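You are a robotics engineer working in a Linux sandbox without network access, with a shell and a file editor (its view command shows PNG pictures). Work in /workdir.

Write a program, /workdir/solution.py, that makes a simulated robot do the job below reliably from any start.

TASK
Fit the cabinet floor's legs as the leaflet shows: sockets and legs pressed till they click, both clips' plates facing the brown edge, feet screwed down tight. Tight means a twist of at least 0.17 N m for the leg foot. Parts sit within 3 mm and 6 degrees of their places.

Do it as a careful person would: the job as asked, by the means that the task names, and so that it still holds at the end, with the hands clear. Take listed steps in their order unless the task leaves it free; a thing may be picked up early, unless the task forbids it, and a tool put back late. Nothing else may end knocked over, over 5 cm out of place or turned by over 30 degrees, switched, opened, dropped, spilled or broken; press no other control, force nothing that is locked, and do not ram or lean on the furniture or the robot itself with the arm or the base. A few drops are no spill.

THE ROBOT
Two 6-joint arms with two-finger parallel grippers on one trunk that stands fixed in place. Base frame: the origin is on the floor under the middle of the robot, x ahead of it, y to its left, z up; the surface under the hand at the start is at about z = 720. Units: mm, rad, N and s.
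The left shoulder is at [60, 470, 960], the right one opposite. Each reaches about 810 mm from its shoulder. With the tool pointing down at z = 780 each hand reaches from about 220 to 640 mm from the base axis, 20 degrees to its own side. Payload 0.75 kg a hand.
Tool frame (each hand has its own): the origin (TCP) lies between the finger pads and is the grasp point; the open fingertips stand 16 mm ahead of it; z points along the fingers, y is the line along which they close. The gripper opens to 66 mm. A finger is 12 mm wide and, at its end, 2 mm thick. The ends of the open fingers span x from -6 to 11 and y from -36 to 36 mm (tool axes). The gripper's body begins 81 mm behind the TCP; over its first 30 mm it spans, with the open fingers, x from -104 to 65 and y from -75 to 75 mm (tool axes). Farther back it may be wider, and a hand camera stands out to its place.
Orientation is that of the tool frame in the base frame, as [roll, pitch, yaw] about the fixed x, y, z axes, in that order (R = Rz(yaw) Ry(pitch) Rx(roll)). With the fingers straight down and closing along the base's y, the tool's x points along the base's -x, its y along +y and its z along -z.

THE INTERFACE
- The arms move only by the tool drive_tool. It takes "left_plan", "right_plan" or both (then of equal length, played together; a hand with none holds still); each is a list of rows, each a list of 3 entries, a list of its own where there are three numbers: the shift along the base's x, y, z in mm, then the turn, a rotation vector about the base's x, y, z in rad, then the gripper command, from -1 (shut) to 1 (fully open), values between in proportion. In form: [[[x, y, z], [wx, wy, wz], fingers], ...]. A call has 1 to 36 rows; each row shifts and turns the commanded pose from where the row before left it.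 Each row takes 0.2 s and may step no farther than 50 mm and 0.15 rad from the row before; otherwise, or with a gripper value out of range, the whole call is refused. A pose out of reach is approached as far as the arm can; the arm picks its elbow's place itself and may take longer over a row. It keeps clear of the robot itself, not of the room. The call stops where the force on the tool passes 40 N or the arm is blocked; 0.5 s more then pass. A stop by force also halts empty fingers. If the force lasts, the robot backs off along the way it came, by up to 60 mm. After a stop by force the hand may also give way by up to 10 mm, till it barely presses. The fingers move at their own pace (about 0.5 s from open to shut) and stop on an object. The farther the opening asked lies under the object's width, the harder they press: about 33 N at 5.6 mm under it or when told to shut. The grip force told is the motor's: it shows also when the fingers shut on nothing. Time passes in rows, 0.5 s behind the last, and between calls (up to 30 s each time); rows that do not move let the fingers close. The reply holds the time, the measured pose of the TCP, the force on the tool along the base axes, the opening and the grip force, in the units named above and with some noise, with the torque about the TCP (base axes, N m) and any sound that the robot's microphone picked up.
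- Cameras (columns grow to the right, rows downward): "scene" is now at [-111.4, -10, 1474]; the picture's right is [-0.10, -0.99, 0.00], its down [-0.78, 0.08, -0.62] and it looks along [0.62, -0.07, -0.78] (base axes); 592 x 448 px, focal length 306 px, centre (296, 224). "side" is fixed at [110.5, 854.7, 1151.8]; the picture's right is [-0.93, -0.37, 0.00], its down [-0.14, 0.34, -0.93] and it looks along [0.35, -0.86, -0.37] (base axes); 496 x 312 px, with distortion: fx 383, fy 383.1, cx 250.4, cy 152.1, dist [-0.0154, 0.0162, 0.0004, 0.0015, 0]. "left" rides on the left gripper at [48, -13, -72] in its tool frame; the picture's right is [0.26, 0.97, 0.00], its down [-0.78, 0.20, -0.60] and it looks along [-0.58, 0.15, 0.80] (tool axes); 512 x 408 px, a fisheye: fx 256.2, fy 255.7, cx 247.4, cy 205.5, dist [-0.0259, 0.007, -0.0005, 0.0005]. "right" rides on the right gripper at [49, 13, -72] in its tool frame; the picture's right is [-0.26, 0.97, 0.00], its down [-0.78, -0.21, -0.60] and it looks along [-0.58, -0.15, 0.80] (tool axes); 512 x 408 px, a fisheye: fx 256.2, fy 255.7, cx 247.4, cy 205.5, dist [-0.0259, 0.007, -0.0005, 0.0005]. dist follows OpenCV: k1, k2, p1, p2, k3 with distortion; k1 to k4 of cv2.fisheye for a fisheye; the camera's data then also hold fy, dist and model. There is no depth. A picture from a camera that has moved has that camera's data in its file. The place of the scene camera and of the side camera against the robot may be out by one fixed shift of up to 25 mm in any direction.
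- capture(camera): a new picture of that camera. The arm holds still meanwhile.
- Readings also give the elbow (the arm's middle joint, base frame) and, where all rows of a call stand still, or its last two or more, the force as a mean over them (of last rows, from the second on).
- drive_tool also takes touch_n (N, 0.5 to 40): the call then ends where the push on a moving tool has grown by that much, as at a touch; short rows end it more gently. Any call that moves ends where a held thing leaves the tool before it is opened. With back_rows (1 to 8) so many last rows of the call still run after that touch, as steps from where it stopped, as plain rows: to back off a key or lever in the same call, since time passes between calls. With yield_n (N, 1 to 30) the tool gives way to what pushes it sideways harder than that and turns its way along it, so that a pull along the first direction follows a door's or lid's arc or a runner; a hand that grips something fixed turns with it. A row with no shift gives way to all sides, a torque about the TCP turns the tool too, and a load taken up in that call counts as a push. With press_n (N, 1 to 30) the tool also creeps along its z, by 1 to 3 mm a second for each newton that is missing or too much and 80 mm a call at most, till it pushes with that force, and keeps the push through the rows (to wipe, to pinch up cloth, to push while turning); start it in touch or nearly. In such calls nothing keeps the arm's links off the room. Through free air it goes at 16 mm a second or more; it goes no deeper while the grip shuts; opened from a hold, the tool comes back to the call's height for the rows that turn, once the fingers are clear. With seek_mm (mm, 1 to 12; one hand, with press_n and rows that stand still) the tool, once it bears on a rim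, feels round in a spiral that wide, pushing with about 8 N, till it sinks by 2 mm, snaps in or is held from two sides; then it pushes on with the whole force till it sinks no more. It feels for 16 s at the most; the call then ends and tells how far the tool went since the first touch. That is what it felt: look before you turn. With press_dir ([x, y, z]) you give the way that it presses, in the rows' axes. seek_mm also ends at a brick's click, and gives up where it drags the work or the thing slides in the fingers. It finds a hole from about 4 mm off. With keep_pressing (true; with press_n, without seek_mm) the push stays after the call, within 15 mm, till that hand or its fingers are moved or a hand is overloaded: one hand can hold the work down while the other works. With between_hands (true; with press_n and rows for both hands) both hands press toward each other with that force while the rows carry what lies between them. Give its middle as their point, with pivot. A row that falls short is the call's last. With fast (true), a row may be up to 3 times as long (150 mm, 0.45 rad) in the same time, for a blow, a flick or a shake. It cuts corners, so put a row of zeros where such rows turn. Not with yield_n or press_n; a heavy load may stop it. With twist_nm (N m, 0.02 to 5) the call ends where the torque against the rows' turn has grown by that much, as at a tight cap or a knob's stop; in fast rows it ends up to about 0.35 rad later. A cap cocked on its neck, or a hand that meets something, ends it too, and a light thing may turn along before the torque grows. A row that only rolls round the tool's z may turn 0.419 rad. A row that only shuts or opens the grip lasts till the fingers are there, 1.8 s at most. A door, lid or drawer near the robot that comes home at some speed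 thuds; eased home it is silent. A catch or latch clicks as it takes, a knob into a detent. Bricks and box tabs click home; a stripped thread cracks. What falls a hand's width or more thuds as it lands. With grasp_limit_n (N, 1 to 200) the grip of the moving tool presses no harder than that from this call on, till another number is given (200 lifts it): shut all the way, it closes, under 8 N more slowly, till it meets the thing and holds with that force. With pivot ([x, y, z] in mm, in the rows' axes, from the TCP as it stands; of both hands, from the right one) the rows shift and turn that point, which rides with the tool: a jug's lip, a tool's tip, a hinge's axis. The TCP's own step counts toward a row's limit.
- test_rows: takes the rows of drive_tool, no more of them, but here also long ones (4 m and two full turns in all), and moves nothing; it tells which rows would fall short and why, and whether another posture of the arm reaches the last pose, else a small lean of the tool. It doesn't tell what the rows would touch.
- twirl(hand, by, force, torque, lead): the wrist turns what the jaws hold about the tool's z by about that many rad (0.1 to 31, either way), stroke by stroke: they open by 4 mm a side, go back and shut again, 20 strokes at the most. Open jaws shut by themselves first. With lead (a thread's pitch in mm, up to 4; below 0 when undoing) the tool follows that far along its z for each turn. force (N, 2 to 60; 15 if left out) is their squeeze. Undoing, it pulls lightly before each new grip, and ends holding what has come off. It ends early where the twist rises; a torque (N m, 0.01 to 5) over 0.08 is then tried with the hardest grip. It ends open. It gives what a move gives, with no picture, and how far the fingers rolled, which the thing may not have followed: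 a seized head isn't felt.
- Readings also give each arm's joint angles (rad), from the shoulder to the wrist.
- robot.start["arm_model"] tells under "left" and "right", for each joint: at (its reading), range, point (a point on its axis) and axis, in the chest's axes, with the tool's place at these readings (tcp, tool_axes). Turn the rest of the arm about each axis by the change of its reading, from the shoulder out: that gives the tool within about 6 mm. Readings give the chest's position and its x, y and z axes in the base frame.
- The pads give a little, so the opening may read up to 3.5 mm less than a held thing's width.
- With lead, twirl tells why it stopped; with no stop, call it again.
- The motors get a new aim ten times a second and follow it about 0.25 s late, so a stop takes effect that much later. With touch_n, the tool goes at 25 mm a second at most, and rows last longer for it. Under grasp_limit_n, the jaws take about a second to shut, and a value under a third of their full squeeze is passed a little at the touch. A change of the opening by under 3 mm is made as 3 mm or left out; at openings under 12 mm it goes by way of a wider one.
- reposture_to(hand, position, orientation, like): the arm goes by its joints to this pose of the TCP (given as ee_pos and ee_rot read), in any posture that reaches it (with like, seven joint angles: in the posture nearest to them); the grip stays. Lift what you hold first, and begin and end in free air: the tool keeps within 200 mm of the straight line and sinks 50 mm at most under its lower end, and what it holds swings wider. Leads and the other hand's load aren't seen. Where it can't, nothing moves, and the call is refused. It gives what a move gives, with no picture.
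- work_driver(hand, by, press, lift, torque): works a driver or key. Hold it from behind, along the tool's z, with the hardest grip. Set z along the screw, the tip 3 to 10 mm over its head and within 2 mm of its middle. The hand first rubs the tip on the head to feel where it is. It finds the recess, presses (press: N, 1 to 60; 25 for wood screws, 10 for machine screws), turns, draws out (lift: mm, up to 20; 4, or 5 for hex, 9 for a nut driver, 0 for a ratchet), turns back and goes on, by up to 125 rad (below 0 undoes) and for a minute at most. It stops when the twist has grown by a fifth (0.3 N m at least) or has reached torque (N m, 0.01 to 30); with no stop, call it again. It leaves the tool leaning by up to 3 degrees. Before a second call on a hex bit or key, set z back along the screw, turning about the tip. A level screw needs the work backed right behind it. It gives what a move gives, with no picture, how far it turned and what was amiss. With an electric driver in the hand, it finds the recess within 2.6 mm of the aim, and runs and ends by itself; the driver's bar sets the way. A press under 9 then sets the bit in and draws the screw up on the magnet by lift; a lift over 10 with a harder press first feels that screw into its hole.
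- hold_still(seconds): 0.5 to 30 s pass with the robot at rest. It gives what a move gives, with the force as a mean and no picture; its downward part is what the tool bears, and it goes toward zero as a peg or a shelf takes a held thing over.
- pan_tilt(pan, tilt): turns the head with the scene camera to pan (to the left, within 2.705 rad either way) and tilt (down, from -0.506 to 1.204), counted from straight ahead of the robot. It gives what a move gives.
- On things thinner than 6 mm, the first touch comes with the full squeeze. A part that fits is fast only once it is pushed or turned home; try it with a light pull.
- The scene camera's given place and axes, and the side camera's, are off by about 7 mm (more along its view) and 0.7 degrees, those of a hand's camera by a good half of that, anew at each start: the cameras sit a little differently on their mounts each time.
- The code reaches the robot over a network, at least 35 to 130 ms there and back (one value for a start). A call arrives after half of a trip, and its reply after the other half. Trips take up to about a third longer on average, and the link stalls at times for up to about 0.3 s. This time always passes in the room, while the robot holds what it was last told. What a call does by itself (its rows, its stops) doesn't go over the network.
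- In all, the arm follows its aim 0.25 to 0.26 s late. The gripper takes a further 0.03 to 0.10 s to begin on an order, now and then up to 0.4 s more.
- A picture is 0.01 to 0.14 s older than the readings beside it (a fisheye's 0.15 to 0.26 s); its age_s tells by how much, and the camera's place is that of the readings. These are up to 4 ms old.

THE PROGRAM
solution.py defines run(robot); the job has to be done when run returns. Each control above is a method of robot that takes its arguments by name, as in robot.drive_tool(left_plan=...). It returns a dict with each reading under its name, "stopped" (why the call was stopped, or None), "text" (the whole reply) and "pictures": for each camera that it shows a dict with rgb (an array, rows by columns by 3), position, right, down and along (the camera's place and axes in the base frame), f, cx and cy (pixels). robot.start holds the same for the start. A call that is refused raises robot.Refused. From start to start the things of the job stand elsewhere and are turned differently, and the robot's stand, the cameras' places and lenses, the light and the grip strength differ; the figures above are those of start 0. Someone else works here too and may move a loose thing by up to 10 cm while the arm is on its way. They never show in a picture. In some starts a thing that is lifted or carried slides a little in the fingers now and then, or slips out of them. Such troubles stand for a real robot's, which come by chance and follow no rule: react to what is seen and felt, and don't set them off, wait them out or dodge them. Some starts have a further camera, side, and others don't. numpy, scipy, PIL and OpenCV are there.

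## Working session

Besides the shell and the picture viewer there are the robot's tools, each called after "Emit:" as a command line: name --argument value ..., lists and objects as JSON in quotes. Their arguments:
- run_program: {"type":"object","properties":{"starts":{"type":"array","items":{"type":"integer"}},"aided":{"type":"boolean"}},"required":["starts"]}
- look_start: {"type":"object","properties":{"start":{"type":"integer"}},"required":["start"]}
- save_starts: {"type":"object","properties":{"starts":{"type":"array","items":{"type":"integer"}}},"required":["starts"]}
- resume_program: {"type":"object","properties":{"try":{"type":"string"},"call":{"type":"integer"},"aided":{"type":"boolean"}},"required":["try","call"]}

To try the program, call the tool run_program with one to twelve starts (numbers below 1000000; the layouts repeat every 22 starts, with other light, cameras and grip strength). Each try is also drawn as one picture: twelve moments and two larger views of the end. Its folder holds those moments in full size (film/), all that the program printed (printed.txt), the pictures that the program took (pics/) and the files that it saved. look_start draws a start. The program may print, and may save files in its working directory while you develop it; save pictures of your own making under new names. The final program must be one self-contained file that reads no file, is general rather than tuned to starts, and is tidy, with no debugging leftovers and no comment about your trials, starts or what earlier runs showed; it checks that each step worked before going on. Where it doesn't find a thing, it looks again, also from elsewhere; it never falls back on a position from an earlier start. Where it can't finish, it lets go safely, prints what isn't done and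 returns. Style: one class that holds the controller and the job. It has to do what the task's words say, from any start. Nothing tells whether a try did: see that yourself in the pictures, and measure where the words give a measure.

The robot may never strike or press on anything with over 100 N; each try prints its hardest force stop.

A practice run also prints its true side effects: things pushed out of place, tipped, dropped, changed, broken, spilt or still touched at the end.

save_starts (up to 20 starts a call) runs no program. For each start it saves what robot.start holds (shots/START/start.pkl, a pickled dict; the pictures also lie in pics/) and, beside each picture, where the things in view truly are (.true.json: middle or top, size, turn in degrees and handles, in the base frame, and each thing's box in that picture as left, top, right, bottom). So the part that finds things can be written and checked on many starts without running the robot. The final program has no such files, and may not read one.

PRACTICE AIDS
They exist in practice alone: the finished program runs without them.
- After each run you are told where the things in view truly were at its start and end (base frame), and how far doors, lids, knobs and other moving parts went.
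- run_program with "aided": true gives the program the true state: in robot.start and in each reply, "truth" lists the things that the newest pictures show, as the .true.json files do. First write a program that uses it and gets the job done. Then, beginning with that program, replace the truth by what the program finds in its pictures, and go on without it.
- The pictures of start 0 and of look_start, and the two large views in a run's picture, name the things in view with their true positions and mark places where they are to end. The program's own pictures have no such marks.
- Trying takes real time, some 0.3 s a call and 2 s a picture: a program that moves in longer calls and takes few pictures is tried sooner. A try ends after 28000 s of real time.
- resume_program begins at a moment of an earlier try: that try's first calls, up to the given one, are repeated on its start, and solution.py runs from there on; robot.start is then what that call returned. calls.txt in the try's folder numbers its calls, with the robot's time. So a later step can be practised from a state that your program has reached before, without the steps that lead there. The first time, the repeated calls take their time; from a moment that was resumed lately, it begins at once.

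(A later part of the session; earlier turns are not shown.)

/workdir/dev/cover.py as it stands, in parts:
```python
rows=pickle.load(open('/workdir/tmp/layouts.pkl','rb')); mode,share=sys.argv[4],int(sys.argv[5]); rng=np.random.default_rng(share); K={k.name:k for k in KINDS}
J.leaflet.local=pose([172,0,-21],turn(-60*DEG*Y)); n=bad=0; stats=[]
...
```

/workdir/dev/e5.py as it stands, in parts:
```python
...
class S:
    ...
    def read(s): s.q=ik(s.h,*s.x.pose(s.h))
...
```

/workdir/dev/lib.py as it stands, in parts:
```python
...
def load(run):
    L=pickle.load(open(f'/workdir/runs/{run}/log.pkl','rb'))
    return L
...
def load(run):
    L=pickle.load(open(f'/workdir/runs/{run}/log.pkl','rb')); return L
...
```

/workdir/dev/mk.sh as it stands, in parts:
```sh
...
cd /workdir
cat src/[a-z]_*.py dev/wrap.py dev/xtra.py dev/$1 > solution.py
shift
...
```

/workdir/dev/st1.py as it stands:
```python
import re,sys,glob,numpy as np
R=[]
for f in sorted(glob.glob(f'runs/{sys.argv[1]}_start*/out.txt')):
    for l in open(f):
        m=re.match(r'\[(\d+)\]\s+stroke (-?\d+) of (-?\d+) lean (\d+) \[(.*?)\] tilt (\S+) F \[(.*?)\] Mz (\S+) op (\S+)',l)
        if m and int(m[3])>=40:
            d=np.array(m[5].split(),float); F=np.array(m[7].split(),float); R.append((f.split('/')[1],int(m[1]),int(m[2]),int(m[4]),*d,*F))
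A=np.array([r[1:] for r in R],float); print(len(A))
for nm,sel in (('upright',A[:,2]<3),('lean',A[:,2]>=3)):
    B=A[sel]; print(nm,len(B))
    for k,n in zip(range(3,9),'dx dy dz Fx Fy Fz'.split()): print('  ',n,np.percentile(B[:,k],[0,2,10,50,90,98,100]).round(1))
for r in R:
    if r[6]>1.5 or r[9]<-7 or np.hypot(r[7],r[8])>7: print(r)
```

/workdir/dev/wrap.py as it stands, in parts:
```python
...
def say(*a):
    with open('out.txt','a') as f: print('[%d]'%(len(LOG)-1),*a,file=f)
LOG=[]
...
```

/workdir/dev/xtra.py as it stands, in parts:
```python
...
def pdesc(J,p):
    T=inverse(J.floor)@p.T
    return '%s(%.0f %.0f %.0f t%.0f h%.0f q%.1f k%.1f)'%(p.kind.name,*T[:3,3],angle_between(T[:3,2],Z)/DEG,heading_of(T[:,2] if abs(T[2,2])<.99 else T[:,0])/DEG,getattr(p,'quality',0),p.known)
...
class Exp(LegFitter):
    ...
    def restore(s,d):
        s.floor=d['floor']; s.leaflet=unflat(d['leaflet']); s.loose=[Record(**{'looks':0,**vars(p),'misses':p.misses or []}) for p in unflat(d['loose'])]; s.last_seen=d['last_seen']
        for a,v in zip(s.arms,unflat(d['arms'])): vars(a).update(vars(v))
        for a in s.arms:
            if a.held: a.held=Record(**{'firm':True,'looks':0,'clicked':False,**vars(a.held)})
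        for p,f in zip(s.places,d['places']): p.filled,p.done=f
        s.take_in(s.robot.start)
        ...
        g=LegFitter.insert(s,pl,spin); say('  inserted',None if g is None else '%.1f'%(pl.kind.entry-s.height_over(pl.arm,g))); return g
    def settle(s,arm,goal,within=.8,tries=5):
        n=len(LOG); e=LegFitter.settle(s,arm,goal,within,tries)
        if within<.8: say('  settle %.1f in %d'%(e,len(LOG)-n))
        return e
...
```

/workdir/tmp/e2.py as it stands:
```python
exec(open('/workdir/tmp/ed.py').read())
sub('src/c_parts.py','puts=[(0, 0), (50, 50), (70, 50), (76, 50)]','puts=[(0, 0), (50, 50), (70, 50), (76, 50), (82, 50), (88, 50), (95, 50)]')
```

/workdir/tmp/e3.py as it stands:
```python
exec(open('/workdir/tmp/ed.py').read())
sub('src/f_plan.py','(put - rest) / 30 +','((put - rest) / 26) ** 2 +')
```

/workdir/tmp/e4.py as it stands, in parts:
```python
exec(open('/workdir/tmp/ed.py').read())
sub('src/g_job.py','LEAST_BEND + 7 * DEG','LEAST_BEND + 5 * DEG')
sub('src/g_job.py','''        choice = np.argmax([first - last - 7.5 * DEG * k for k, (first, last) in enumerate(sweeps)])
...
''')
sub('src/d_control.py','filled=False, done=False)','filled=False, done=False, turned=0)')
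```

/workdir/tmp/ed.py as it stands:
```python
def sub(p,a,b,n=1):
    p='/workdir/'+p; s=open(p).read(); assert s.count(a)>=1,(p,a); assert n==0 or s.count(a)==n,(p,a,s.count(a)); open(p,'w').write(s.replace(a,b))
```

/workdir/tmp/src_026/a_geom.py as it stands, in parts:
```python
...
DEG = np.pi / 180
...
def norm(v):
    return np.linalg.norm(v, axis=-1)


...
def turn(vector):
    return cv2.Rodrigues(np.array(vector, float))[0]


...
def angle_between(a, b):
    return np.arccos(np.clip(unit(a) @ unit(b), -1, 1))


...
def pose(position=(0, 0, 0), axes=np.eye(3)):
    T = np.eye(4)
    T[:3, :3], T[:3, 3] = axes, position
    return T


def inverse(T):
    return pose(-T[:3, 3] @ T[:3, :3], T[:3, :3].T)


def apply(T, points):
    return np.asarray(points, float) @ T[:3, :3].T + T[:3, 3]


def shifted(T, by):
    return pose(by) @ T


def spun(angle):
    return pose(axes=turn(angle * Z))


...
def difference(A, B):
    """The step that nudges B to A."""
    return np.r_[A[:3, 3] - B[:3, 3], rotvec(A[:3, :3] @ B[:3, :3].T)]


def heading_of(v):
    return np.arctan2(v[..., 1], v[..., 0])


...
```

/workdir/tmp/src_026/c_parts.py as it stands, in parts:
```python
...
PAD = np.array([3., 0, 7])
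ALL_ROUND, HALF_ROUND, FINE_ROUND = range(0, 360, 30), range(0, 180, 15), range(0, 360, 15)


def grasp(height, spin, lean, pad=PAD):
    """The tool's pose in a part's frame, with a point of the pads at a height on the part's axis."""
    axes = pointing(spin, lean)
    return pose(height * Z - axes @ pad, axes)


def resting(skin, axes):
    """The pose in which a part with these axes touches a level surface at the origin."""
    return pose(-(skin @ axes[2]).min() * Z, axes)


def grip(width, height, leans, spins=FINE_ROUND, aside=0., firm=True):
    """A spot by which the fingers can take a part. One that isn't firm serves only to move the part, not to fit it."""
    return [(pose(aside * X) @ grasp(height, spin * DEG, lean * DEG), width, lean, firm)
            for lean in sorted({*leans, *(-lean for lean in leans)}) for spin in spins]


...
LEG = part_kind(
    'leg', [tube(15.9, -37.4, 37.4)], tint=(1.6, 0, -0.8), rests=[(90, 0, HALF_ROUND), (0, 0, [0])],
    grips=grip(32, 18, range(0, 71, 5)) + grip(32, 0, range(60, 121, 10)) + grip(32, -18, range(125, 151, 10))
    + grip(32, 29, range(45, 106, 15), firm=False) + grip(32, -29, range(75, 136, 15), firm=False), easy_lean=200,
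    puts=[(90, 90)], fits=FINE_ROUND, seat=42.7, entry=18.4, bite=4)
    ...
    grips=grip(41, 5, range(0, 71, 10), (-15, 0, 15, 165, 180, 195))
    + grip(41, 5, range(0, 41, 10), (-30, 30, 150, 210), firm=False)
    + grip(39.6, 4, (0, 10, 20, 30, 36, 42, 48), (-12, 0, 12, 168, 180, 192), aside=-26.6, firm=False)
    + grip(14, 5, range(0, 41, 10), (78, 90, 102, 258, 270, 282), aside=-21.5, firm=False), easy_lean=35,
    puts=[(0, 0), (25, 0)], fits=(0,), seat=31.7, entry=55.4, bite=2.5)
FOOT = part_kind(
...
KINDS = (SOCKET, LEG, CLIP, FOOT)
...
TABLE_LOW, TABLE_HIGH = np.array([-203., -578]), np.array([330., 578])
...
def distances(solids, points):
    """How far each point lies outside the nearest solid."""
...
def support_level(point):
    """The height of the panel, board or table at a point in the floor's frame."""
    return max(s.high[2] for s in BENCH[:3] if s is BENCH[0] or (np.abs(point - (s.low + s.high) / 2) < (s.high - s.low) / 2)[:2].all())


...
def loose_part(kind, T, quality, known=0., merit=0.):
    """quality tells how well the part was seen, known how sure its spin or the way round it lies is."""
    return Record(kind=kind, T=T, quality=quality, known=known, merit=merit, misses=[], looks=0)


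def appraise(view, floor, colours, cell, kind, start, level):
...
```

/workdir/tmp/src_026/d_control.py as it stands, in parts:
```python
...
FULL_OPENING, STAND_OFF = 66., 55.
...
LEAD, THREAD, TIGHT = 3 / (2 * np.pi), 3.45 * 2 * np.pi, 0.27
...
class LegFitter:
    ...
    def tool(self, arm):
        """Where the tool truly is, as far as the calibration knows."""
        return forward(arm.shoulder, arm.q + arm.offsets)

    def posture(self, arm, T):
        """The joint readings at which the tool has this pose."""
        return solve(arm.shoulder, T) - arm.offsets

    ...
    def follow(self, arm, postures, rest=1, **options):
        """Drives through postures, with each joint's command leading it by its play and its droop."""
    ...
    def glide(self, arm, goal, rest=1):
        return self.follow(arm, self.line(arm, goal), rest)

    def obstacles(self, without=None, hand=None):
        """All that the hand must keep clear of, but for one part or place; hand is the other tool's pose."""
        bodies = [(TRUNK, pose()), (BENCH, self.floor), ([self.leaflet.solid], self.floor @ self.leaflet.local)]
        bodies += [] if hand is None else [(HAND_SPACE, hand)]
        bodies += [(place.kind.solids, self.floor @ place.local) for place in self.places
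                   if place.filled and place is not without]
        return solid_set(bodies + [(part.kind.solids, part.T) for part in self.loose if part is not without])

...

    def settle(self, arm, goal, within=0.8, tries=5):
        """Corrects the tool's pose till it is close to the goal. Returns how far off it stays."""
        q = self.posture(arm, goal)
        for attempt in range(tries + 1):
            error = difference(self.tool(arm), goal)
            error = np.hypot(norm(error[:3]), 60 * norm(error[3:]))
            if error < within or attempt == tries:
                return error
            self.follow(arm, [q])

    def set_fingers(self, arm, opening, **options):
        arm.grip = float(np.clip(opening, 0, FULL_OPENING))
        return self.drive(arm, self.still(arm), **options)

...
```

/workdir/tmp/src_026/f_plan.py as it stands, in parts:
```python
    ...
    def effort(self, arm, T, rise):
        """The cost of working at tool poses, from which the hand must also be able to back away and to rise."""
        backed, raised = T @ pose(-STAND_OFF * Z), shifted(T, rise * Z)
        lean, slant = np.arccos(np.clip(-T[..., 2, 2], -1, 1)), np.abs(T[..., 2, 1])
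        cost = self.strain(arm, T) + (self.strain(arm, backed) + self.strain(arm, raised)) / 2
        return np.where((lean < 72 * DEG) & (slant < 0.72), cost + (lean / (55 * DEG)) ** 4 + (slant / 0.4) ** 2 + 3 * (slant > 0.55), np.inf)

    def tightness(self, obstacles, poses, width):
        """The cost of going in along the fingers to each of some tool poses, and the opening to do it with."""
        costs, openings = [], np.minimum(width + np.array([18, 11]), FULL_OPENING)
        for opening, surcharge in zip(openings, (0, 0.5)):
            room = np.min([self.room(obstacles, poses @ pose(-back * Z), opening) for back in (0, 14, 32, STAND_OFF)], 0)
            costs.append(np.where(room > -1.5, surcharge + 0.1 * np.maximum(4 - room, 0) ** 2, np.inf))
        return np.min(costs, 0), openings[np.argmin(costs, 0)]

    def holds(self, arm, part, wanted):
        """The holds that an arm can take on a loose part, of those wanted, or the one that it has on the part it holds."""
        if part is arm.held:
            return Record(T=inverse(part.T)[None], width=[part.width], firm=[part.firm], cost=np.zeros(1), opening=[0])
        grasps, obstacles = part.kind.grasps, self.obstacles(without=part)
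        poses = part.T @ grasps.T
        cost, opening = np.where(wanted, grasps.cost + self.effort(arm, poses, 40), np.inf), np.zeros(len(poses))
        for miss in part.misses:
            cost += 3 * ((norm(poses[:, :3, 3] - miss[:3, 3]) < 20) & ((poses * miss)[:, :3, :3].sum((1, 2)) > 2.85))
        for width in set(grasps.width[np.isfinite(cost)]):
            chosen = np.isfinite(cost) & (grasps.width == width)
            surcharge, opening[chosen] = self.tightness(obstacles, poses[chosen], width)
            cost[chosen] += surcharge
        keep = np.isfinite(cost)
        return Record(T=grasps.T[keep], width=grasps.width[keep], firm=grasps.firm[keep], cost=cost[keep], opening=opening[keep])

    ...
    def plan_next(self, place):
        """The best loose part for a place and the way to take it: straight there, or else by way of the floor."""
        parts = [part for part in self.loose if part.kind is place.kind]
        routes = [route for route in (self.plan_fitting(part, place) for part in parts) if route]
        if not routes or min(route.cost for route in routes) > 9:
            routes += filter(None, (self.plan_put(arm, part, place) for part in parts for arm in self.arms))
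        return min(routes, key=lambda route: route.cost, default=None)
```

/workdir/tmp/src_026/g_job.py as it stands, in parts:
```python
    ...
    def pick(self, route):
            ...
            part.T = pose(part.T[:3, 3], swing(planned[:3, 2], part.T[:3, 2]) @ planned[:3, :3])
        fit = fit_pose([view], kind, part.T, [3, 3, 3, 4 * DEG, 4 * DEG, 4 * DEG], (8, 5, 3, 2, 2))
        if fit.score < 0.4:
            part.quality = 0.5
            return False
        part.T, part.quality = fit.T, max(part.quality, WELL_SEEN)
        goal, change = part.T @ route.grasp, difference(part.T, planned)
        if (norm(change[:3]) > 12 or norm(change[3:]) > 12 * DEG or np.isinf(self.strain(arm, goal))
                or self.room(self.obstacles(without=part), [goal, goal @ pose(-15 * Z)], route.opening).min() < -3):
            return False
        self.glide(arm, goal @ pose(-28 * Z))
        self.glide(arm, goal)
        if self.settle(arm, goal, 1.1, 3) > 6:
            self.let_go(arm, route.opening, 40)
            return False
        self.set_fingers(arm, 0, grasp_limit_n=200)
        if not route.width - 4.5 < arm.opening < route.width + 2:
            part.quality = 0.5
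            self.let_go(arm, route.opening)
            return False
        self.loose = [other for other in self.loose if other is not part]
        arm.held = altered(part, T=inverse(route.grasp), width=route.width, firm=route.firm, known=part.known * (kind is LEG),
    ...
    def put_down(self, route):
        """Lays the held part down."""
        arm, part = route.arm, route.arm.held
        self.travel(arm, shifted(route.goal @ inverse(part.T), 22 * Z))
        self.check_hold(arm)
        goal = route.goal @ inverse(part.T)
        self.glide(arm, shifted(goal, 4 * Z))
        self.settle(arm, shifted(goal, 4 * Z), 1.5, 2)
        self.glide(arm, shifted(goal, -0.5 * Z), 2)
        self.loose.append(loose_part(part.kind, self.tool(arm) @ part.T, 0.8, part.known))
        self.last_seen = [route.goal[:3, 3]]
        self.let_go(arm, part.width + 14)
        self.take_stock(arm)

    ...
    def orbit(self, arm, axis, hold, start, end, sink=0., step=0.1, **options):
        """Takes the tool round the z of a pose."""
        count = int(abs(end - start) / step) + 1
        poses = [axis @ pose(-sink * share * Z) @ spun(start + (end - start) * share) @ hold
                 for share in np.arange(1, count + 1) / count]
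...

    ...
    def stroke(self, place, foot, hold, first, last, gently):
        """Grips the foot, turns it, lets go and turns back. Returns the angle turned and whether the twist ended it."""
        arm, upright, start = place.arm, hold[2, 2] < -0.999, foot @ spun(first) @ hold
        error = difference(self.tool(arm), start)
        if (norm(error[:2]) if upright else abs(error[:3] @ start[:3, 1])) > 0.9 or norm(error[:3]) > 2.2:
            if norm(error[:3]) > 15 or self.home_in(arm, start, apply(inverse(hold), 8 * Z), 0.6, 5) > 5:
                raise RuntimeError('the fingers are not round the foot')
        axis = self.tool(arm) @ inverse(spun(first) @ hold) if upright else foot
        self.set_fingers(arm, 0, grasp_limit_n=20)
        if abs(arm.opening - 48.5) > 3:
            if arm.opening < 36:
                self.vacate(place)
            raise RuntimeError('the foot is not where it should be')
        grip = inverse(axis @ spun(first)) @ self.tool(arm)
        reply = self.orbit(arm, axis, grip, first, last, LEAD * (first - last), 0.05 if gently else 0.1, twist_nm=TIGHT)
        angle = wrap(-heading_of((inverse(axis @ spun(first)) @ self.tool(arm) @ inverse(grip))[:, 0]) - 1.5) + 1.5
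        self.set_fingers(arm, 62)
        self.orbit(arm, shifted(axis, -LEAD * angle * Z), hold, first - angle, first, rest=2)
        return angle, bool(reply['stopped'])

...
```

```bash
cd /workdir; cat > dev/cover2.py <<'E'
rows=pickle.load(open('/workdir/tmp/layouts.pkl','rb')); move,share,reps=float(sys.argv[4]),int(sys.argv[5]),int(sys.argv[6]); only=sys.argv[7].split(','); rng=np.random.default_rng(share); K={k.name:k for k in KINDS}
J.leaflet.local=pose([172,0,-21],turn(-60*DEG*Y)); tot={k:[0,0] for k in K}; t0=time.time()
if len(sys.argv)>8: J.leeway=float(sys.argv[8])
TILTS=dict(socket=(0,24,36),leg=(90,),clip=(0,),foot=(0,50,180))
for s,k,c,yaw,tilt,f,fy in rows[share::2]:
    kind=K[k]; J.floor=pose([f[0]+4.75,f[1],750])
    if k not in only: continue
    for rep in range(reps):
        for a in J.arms: a.offsets=rng.normal(0,1.2*DEG,6); a.held=None
        places=[p for p in P if p.kind is kind]; pl=places[rng.integers(len(places))]; idx=[p is pl for p in P].index(True)
        for j,p in enumerate(P): p.filled=p.done=j<idx
        J.loose=[]; obs=J.obstacles()
        for _ in range(50):
            at=apply(inverse(J.floor),c)+turn(rng.uniform(0,7)*Z)@X*move*rng.uniform(.6,1); at[2]=support_level(at)
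            T=J.floor@pose(at)@resting(kind.skin,turn(rng.uniform(0,7)*Z)@turn(rng.choice(TILTS[k])*DEG*Y)@turn((k!='socket')*rng.uniform(0,7)*Z))
            if distances(obs,apply(T,kind.skin)).min()>-.3 and (at[:2]>TABLE_LOW+20).all() and (at[:2]<TABLE_HIGH-20).all() and at[2]<0: break
        else: continue
        part=loose_part(kind,T,2,1.*(kind is LEG)); J.loose=[part]; tot[k][0]+=1
        if not any(len(J.holds(a,part,True).T) for a in sorted(J.arms,key=lambda a:norm(a.shoulder-T[:3,3]))):
            tot[k][1]+=1; print(s,pdesc(J,part),T[:3,3].round(),'r%.0f'%min(norm((T[:3,3]-a.shoulder)[:2]) for a in J.arms),flush=True)
print(tot,'%.0fs'%(time.time()-t0))
E
for sh in 0 1; do python3 dev/mock.py 026_start32 296 /workdir/dev/cover2.py 10 $sh 4 socket,leg,clip,foot > tmp/c$sh.txt 2>&1 & done; wait; cat tmp/c0.txt tmp/c1.txt
for sh in 0 1; do python3 dev/mock.py 026_start32 296 /workdir/dev/cover2.py 100 $sh 6 socket,leg,clip,foot > tmp/c$sh.txt 2>&1 & done; wait; cat tmp/c0.txt tmp/c1.txt
```

```text
17 foot(180 340 -13 t50 h-90 q2.0 k0.0) [695. 280. 737.] r663
{'socket': [127, 0], 'leg': [153, 0], 'clip': [74, 0], 'foot': [160, 1]} 238s

0 foot(178 -317 -13 t50 h83 q2.0 k0.0) [ 642. -377.  737.] r590
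5 clip(191 -280 -23 t0 h-105 q2.0 k0.0) [ 705. -190.  727.] r703
5 clip(193 -277 -23 t0 h1 q2.0 k0.0) [ 707. -187.  727.] r706
8 leg(175 391 -14 t90 h83 q2.0 k1.0) [640. 331. 736.] r596
10 leg(181 336 -14 t90 h79 q2.0 k1.0) [696. 376. 736.] r642
{'socket': [140, 0], 'leg': [157, 2], 'clip': [74, 2], 'foot': [160, 1]} 256s
Still running in the background as job /tmp/bash_jobs.1000/6c36e3447648 (pid 8692).
```

```bash
cd /workdir; python3 dev/st1.py 024 | sed 's/np.float64//g' | awk 'NR<16 || ($0 ~ /\(/ )' | python3 -c "
import sys
for l in sys.stdin:
    if l.startswith('('):
        r=eval(l)
        if r[6]>1.5 and '20' not in r[0]: print(l,end='')
    else: print(l,end='')"; cat tmp/c0.txt tmp/c1.txt
```

```text
445
upright 252
   dx [-3.2 -2.8 -1.5 -0.1  1.1  2.   2.5]
   dy [-5.  -2.5 -1.4  0.   1.6  2.5  3.8]
   dz [-3.  -2.5 -2.  -1.4  0.   3.9  9.5]
   Fx [-6.1 -4.3 -3.4 -0.4  1.9  4.   6.5]
   Fy [-4.1 -3.2 -1.9  0.1  1.8  3.1  3.6]
   Fz [-8.9 -8.5 -6.8  0.5  7.5 10.9 12.9]
lean 193
   dx [-3.  -1.8 -1.1 -0.2  0.7  1.2  2.3]
   dy [-2.9 -1.7 -1.   0.   1.   2.5  3.8]
   dz [-2.3 -2.  -1.7 -0.8  0.   0.4 12.3]
   Fx [-7.6 -6.5 -5.6 -4.1 -2.1  0.8  2.9]
   Fy [-6.2 -5.9 -5.1 -1.9  2.5  4.   5.5]
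   Fz [-5.1 -4.5 -3.3 -0.2  1.9  4.2  5.9]
('024_start15', 677, 179, 0, (0.93), (-2.11), (6.71), (-2.2), (1.3), (-8.4))
('024_start17', 960, 179, 0, (-1.68), (1.79), (4.88), (-6.1), (-1.7), (-8.5))
('024_start17', 967, 179, 1, (-0.02), (3.45), (7.93), (-6.1), (-1.7), (-8.9))
('024_start17', 1009, 177, 0, (-1.78), (2.25), (9.46), (-6.0), (-3.2), (-8.9))
('024_start19', 711, 180, 1, (0.29), (1.7), (6.51), (-3.9), (-2.7), (-7.6))
('024_start21', 645, 180, 0, (1.48), (2.74), (3.92), (-1.7), (-1.2), (-7.5))
2 leg(-103 -193 -2 t90 h-28 q2.0 k1.0) [ 412. -203.  748.] r442
3 socket(278 365 -13 t0 h82 q2.0 k0.0) [792. 405. 737.] r735
3 socket(275 337 -8 t36 h107 q2.0 k0.0) [790. 377. 742.] r736
5 foot(245 404 -13 t50 h120 q2.0 k0.0) [760. 494. 737.] r700
5 foot(263 414 -15 t180 h57 q2.0 k0.0) [778. 504. 735.] r719
8 leg(-182 -155 -14 t90 h-90 q2.0 k1.0) [ 282. -215.  736.] r339
9 leg(224 -283 -14 t90 h147 q2.0 k1.0) [ 739. -343.  736.] r691
10 leg(176 -260 -14 t90 h-83 q2.0 k1.0) [ 691. -220.  736.] r679
10 leg(206 -284 -14 t90 h128 q2.0 k1.0) [ 721. -244.  736.] r698
12 socket(252 270 -13 t0 h99 q2.0 k0.0) [766. 260. 737.] r737
12 socket(276 258 -8 t36 h20 q2.0 k0.0) [791. 248. 742.] r764
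12 socket(240 259 -13 t0 h-41 q2.0 k0.0) [755. 249. 737.] r729
12 socket(261 260 -13 t0 h102 q2.0 k0.0) [775. 250. 737.] r748
12 socket(257 252 -8 t36 h-159 q2.0 k0.0) [771. 242. 742.] r747
12 leg(183 -408 -14 t90 h-73 q2.0 k1.0) [ 697. -418.  736.] r640
17 foot(240 290 -13 t50 h7 q2.0 k0.0) [754. 230. 737.] r735
17 leg(219 -281 -14 t90 h-75 q2.0 k1.0) [ 734. -341.  736.] r686
2 clip(257 -264 -23 t0 h73 q2.0 k0.0) [ 771. -274.  727.] r738
2 leg(201 260 -14 t90 h47 q2.0 k1.0) [716. 250. 736.] r692
3 foot(202 -301 -13 t50 h-64 q2.0 k0.0) [ 716. -261.  737.] r689
3 foot(239 -328 -15 t0 h-49 q2.0 k0.0) [ 754. -288.  735.] r717
4 socket(248 -260 -8 t36 h35 q2.0 k0.0) [ 713. -220.  742.] r699
4 socket(270 -261 -8 t36 h17 q2.0 k0.0) [ 734. -221.  742.] r719
5 clip(243 -312 -23 t0 h-123 q2.0 k0.0) [ 758. -222.  727.] r741
5 clip(249 -337 -23 t0 h-87 q2.0 k0.0) [ 764. -247.  727.] r738
5 clip(236 -315 -23 t0 h-128 q2.0 k0.0) [ 750. -225.  727.] r733
5 clip(266 -259 -23 t0 h174 q2.0 k0.0) [ 780. -169.  727.] r781
5 clip(264 -321 -23 t0 h-117 q2.0 k0.0) [ 779. -231.  727.] r758
5 leg(170 523 -14 t90 h99 q2.0 k1.0) [685. 613. 736.] r641
5 foot(225 -348 -15 t180 h-27 q2.0 k0.0) [ 739. -258.  735.] r712
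5 foot(240 -333 -15 t180 h34 q2.0 k0.0) [ 755. -243.  735.] r731
5 foot(234 -348 -15 t0 h-0 q2.0 k0.0) [ 749. -258.  735.] r720
5 foot(239 -382 -15 t180 h-23 q2.0 k0.0) [ 754. -292.  735.] r717
7 foot(249 -256 -15 t180 h96 q2.0 k0.0) [ 714. -216.  735.] r701
7 foot(259 -262 -15 t180 h154 q2.0 k0.0) [ 724. -222.  735.] r709
8 leg(214 312 -14 t90 h-127 q2.0 k1.0) [679. 252. 736.] r656
8 foot(283 -191 -15 t180 h-97 q2.0 k0.0) [ 748. -251.  735.] r722
8 foot(283 -229 -15 t180 h122 q2.0 k0.0) [ 748. -289.  735.] r711
8 foot(289 -204 -13 t50 h25 q2.0 k0.0) [ 754. -264.  737.] r724
8 foot(175 -308 -13 t50 h-80 q2.0 k0.0) [ 640. -368.  737.] r589
8 foot(298 -243 -15 t0 h-33 q2.0 k0.0) [ 762. -303.  735.] r722
10 leg(285 318 -14 t90 h-73 q2.0 k1.0) [800. 358. 736.] r748
10 leg(236 411 -14 t90 h66 q2.0 k1.0) [751. 451. 736.] r691
12 leg(-54 211 -2 t90 h174 q2.0 k1.0) [460. 201. 748.] r482
12 leg(205 387 -14 t90 h-76 q2.0 k1.0) [720. 377. 736.] r666
12 leg(214 396 -14 t90 h88 q2.0 k1.0) [729. 386. 736.] r674
13 clip(270 -242 -23 t0 h81 q2.0 k0.0) [ 735. -152.  727.] r746
13 clip(239 -284 -23 t0 h-127 q2.0 k0.0) [ 704. -194.  727.] r701
13 clip(267 -238 -23 t0 h-19 q2.0 k0.0) [ 732. -148.  727.] r745
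16 socket(275 -306 -13 t0 h36 q2.0 k0.0) [ 790. -266.  737.] r758
16 socket(251 -320 -13 t0 h-157 q2.0 k0.0) [ 765. -280.  737.] r731
```

```bash
cd /workdir; cat tmp/ed.py; cat > tmp/e1.py <<'E'
exec(open('/workdir/tmp/ed.py').read())
sub('src/c_parts.py','''def grip(width, height, leans, spins=FINE_ROUND, aside=0., firm=True):''','''def grip(width, height, leans, spins=FINE_ROUND, at=(0, 0), firm=True):''')
sub('src/c_parts.py','''    return [(pose(aside * X) @ grasp(''','''    return [(pose([*at, 0]) @ grasp(''')
sub('src/c_parts.py','''    + grip(41, 5, range(0, 41, 10), (-30, 30, 150, 210), firm=False)
    + grip(39.6, 4, (0, 10, 20, 30, 36, 42, 48), (-12, 0, 12, 168, 180, 192), aside=-26.6, firm=False)
    + grip(14, 5, range(0, 41, 10), (78, 90, 102, 258, 270, 282), aside=-21.5, firm=False), easy_lean=35,
''','''    + grip(41, 5, (0, 10, 20, *STEEP), (-30, 30, 150, 210), firm=False)
    + grip(41, 5, STEEP[1:], either_way(0), firm=False)
    + grip(39.6, 4, (0, 10, 20, *STEEP), either_way(0), (-26.6, 0), False)
    + grip(14, 5, range(0, 41, 10), either_way(90), (-21.5, 0), False)
    + sum((grip(42.6, 5, STEEP, either_way(90), (-6.8, 13 * side), False)
           + grip(53, 5, STEEP, either_way(51 * side), (-6.8, 2.6 * side), False) for side in (1, -1)), []), easy_lean=35,
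''')
sub('src/c_parts.py','''ALL_ROUND, HALF_ROUND, FINE_ROUND = range(0, 360, 30), range(0, 180, 15), range(0, 360, 15)
''','''ALL_ROUND, HALF_ROUND, FINE_ROUND = range(0, 360, 30), range(0, 180, 15), range(0, 360, 15)
STEEP = (30, 36, 42, 47, 52)


def either_way(spin):
    return [spin + half + aside for half in (0, 180) for aside in (-12, 0, 12)]
''')
sub('src/c_parts.py','''    return Record(kind=kind, T=T, quality=quality, known=known, merit=merit, misses=[], looks=0)''',
'''    return Record(kind=kind, T=T, quality=quality, known=known, merit=merit, misses=[], looks=0, leeway=0)''')
sub('src/c_parts.py','''    """quality tells how well the part was seen, known how sure its spin or the way round it lies is."""''',
'''    """quality tells how well the part was seen, known how sure its spin or the way round it lies is.

    leeway is by how much the fingers may brush its surroundings, if it can't be taken otherwise.
    """''')
sub('src/f_plan.py','''    def tightness(self, obstacles, poses, width):
        """The cost of going in along the fingers to each of some tool poses, and the opening to do it with."""
        costs, openings = [], np.minimum(width + np.array([18, 11]), FULL_OPENING)
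        for opening, surcharge in zip(openings, (0, 0.5)):
            room = np.min([self.room(obstacles, poses @ pose(-back * Z), opening) for back in (0, 14, 32, STAND_OFF)], 0)
            costs.append(np.where(room > -1.5, surcharge + 0.1 * np.maximum(4 - room, 0) ** 2, np.inf))
''','''    def tightness(self, obstacles, poses, width, leeway=0):
        """The cost of going in along the fingers to each of some tool poses, and the opening to do it with."""
        costs, openings = [], np.minimum(width + np.array([11, 7] if leeway else [18, 11]), FULL_OPENING)
        for opening, surcharge in zip(openings, (0, 1.5 if leeway else 0.5)):
            room = np.min([self.room(obstacles, poses @ pose(-back * Z), opening) for back in (0, 14, 32, STAND_OFF)], 0)
            costs.append(np.where(room > -1.5 - leeway, surcharge + 0.1 * np.maximum(4 - room, 0) ** 2, np.inf))
''')
sub('src/f_plan.py','''        grasps, obstacles = part.kind.grasps, self.obstacles(without=part)
        poses = part.T @ grasps.T
        cost, opening = np.where(wanted, grasps.cost + self.effort(arm, poses, 40), np.inf), np.zeros(len(poses))
''','''        grasps, obstacles = part.kind.grasps, self.obstacles(without=part)
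        if part.leeway and wanted is True:
            grasps = Record(T=np.r_[grasps.T, grasps.T @ pose(-6.5 * Z)], width=np.tile(grasps.width, 2),
                            firm=np.r_[grasps.firm, grasps.firm & False], cost=np.r_[grasps.cost, grasps.cost + 2])
        poses = part.T @ grasps.T
        cost, opening = np.where(wanted, grasps.cost + self.effort(arm, poses, 40), np.inf), np.zeros(len(poses))
''')
sub('src/f_plan.py','''self.tightness(obstacles, poses[chosen], width)''','''self.tightness(obstacles, poses[chosen], width, part.leeway)''')
sub('src/f_plan.py','''        """The holds that an arm can take on a loose part, of those wanted, or the one that it has on the part it holds."""''',
'''        """The holds that an arm can take on a loose part, of those wanted, or the one that it has on the part it holds.

        A part that needs leeway may also be taken with the very tips of the fingers.
        """''')
sub('src/f_plan.py','''        return min(routes, key=lambda route: route.cost, default=None)''','''        if not routes and not all(part.leeway for part in parts):
            for part in parts:
                part.leeway = 3
            return self.plan_next(place)
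        return min(routes, key=lambda route: route.cost, default=None)''')
sub('src/g_job.py','''route.opening).min() < -3):''','''route.opening).min() < -3 - part.leeway):''')
sub('src/g_job.py','''        self.glide(arm, goal @ pose(-28 * Z))
        self.glide(arm, goal)
        if self.settle(arm, goal, 1.1, 3) > 6:
''','''        self.glide(arm, goal @ pose(-28 * Z))
        if self.settle(arm, goal, 1.1, 3) > 6:
''')
sub('src/g_job.py','''        self.glide(arm, shifted(goal, 4 * Z))
        self.settle(arm, shifted(goal, 4 * Z), 1.5, 2)
''','''        self.settle(arm, shifted(goal, 4 * Z), 1.5, 2)
''')
sub('src/d_control.py','''    def settle(self, arm, goal, within=0.8, tries=5):
        """Corrects the tool's pose till it is close to the goal. Returns how far off it stays."""
        q = self.posture(arm, goal)
        for attempt in range(tries + 1):
            error = difference(self.tool(arm), goal)
            error = np.hypot(norm(error[:3]), 60 * norm(error[3:]))
            if error < within or attempt == tries:
                return error
            self.follow(arm, [q])
''','''    def settle(self, arm, goal, within, tries):
        """Goes straight to a pose and corrects the tool till it is close or meets something. Returns how far off it stays."""
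        free = arm.force
        self.glide(arm, goal)
        for attempt in range(tries + 1):
            error = difference(self.tool(arm), goal)
            error = np.hypot(norm(error[:3]), 60 * norm(error[3:]))
            if error < within or attempt == tries or norm(arm.force - free) > 11:
                return error
            self.follow(arm, [self.posture(arm, goal)])
''')
sub('src/g_job.py','''        axis = self.tool(arm) @ inverse(spun(first) @ hold) if upright else foot
        self.set_fingers(arm, 0, grasp_limit_n=20)
''','''        self.set_fingers(arm, 0, grasp_limit_n=20)
''')
sub('src/g_job.py','''        grip = inverse(axis @ spun(first)) @ self.tool(arm)
''','''        axis = self.tool(arm) @ inverse(spun(first) @ hold) if upright else foot
        grip = inverse(axis @ spun(first)) @ self.tool(arm)
''')
sub('src/g_job.py','''        self.orbit(arm, shifted(axis, -LEAD * angle * Z), hold, first - angle, first, rest=2)
''','''        axis = self.tool(arm) @ inverse(spun(first - angle) @ hold) if upright else shifted(axis, -LEAD * angle * Z)
        self.orbit(arm, axis, hold, first - angle, first, rest=2)
''')
sub('dev/xtra.py','''    def settle(s,arm,goal,within=.8,tries=5):
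        n=len(LOG); e=LegFitter.settle(s,arm,goal,within,tries)
        if within<.8: say('  settle %.1f in %d'%(e,len(LOG)-n))''','''    def settle(s,arm,goal,within,tries):
        n=len(LOG); f=arm.force; e=LegFitter.settle(s,arm,goal,within,tries)
        if e>2.5 or norm(arm.force-f)>9: say('  settle %.1f in %d'%(e,len(LOG)-n),'dF',arm.force-f)''')
sub('dev/xtra.py',"Record(**{'looks':0,**vars(p)","Record(**{'looks':0,'leeway':0,**vars(p)")
sub('dev/xtra.py',"Record(**{'firm':True,'looks':0,","Record(**{'firm':True,'looks':0,'leeway':0,")
E
python3 tmp/e1.py; grep -n "settle" src/*.py; dev/mk.sh full.py; cat tmp/dbg.py
```

```text
def sub(p,a,b,n=1):
    p='/workdir/'+p; s=open(p).read(); assert s.count(a)>=1,(p,a); assert n==0 or s.count(a)==n,(p,a,s.count(a)); open(p,'w').write(s.replace(a,b))
src/d_control.py:220:    def settle(self, arm, goal, within, tries):
src/g_job.py:29:        if self.settle(arm, goal, 1.1, 3) > 6:
src/g_job.py:71:        self.settle(arm, shifted(goal, 4 * Z), 1.5, 2)
pl=next(p for p in P if not p.done); print(pl.kind.name,pl.hole)
for part in J.loose:
    if part.kind is not pl.kind: continue
    print(pdesc(J,part),part.T[:3,3])
    for arm in J.arms:
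        g=part.kind.grasps; poses=part.T@g.T; t=time.time()
        e=J.effort(arm,poses,40); h=J.holds(arm,part,True)
        print(arm.name,'strain ok',np.isfinite(J.strain(arm,poses)).sum(),'effort ok',np.isfinite(e).sum(),'holds',len(h.T),[ (round(angle_between(T[:3,2],-Z)/DEG),round(heading_of(T[:,1])/DEG-90),round(float(c),1),float(w)) for T,c,w in sorted(zip(h.T,h.cost,h.width),key=lambda a:a[1])][:5])
        print('  put',rdesc(J,J.plan_put(arm,part,pl)),round(time.time()-t,1))
    print('fit',rdesc(J,J.plan_fitting(part,pl)))
```

```bash
cd /workdir; cat > dev/st2.py <<'E'
import pickle,glob,sys,numpy as np
np.set_printoptions(precision=1,suppress=True,linewidth=200)
for d in sorted(glob.glob(f'runs/{sys.argv[1]}_start*/log.pkl')):
    L=pickle.load(open(d,'rb')); out=[]
    for i,(n,k,o) in enumerate(L):
        if 'twist_nm' in k and not o['stopped']:
            h='left' if 'left_plan' in k else 'right'
            if abs(abs(o[h+'_ee_rot'][0])-np.pi)>.12 or abs(o[h+'_ee_rot'][1])>.12 or i+2>=len(L): continue
            z=lambda j:L[j][2][h+'_ee_pos'][2]; c=lambda j:sum(r[0][2] for r in L[j][1][h+'_plan'])
            out.append('%+.0f/%+.0f'%(c(i+2),z(i+2)-z(i+1)))
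    print(d.split('/')[1],' '.join(out))
E
python3 dev/st2.py 026; (python3 dev/mock.py 026_start32 296 /workdir/tmp/dbg3.py 2>&1 | head -0); cat > tmp/dbg3.py <<'E'
pl=next(p for p in P if not p.done); parts=[p for p in J.loose if p.kind is pl.kind]; allp=J.loose
for part in parts:
    J.loose=[p for p in allp if p is part or p.kind is not pl.kind]; t=time.time(); r=J.plan_next(pl)
    if r:
        W=part.T@r.grasp; print(pdesc(J,part),'width',r.width,'lean %.0f head %.0f slant %.2f'%(angle_between(W[:3,2],-Z)/DEG,heading_of(W[:,2])/DEG,W[2,1]),'room',J.room(J.obstacles(without=part),[W],r.opening),part.leeway,apply(inverse(W),part.T[:3,3]))
E
python3 dev/mock.py 026_start32 296 /workdir/tmp/dbg3.py;python3 dev/mock.py 026_start27 390 /workdir/tmp/dbg3.py
```

```text
026_start22 -8/-1 +10/+7 -7/+1 +4/+2 +4/-2 -1/+4 +0/+0 +14/-2 +0/-0 -5/+2 +12/+6 +11/+6 -6/-4 +10/+4 +0/+0 -7/+0 +10/+1 +2/+10 +19/+5 -5/+3 +10/+0 +16/+9 +0/+2 +1/-2
026_start24 +3/+0 +2/+2 +9/+2 +3/+4 -5/+4 +5/+2 +0/+0 +6/+4 +1/-2 +1/+8 +21/+10 +6/+2 +1/+0 +0/-0 +13/+1
026_start25 +1/+1 +4/-2 +3/+1 +5/+4 +4/-4 +13/+2 +0/-0 +16/+7 +10/+1 +9/+2 +0/+0 +12/+3 +4/+3 +1/+0 +0/+0 +0/+1
026_start26 +16/+6 +14/+2 +5/+2 +17/+8 +10/+0 +9/+3 +0/+0 +1/-3 -9/-6 +13/+6 +14/+3 +13/-1 +2/+10 +5/+4 +0/+0 +2/-10 +9/+3 +10/+1 +8/+2 +1/+2 -5/+1 +8/+2 +0/-0 +8/+1
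026_start27 
026_start28 +1/+5 -9/-6 +14/+12 -8/-13 -9/-13 +13/+0 +0/+0 -7/+0 -8/+2 +9/-0 +12/+1 +1/+1 +3/+0 +0/+0
026_start29 +10/+4 +1/+4 -6/+0 +1/+3 +3/-2 +1/+3 +0/-1 +6/+3 +6/+7 +7/+6 +5/+5 -9/-8 -15/-10 -8/+6 +0/-0 +5/+2 +8/-1 +11/+1 +10/+1 +1/+2 +11/+2 +1/+1 +0/-2 +6/+5
026_start30 +5/+1 +11/+1 +14/+5 +10/+1 +5/-0 +15/+8 +0/-0 +1/-10 +1/+3 +13/+7 -4/+0 +4/+3 +13/+6 +8/+0 +0/+0 +5/+5 +13/+1 +0/+6 +2/+1 +0/+1 +9/+0 +0/+0
026_start31 +4/+7 -7/-7 -6/+5 -5/+3 +12/+2 +11/+3 +0/-1 +16/+6 +4/+0 +4/-1 -1/-8 +13/+17 -8/+4 +4/+0 +0/-0 +3/+1
026_start32 
026_start34 +12/-1 +2/+5 +10/+4 +10/+2 +12/+4 +5/+3 +0/+0 -5/+3 +13/+2 +0/-4 +12/+4 +10/-1 +2/+2 +0/+0 +12/+7
026_start42 +5/+8 +9/+8 +4/+2 +15/+4 +13/-2 +2/+7 +0/-4 +21/+9
leg(116 -230 -4 t89 h156 q0.6 k1.5) width 32 lean 24 head 13 slant -0.24 room [-1.12] 3 [ 3.   0.  13.5]
leg(265 324 -15 t88 h-57 q0.6 k2.0) width 32 lean 43 head -14 slant 0.51 room [-0.88] 3 [ 3.   0.  13.5]
[0]   next 1.8s right cost 7.0 leg(116 -230 -4 t89 h156 q0.6 k1.5) lean 70 op 43 -> goal [-65. -40.  16.] tilt 90 tool head -180 lean 20
[0]   next 2.3s right cost 7.0 leg(116 -230 -4 t89 h156 q0.6 k1.5) lean 70 op 43 -> goal [-65. -40.  16.] tilt 90 tool head -180 lean 20
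[0]   next 1.2s left cost 10.6 leg(265 324 -15 t88 h-57 q0.6 k2.0) lean 120 op 43 -> goal [ -5. 375.  -2.] tilt 90 tool head 90 lean 30
[0]   next 1.3s left cost 10.6 leg(265 324 -15 t88 h-57 q0.6 k2.0) lean 120 op 43 -> goal [ -5. 375.  -2.] tilt 90 tool head 90 lean 30

clip(193 -274 -23 t1 h-19 q0.6 k0.0) width 53.0 lean 43 head 31 slant -0.01 room [0.03] 0 [ 4.67 -6.92 12.23]
[0]   next 0.7s right cost 8.6 clip(193 -274 -23 t1 h-19 q0.6 k0.0) lean 42 op 66 -> goal [-65.  -0.   7.] tilt 0 tool head 36 lean 42
```

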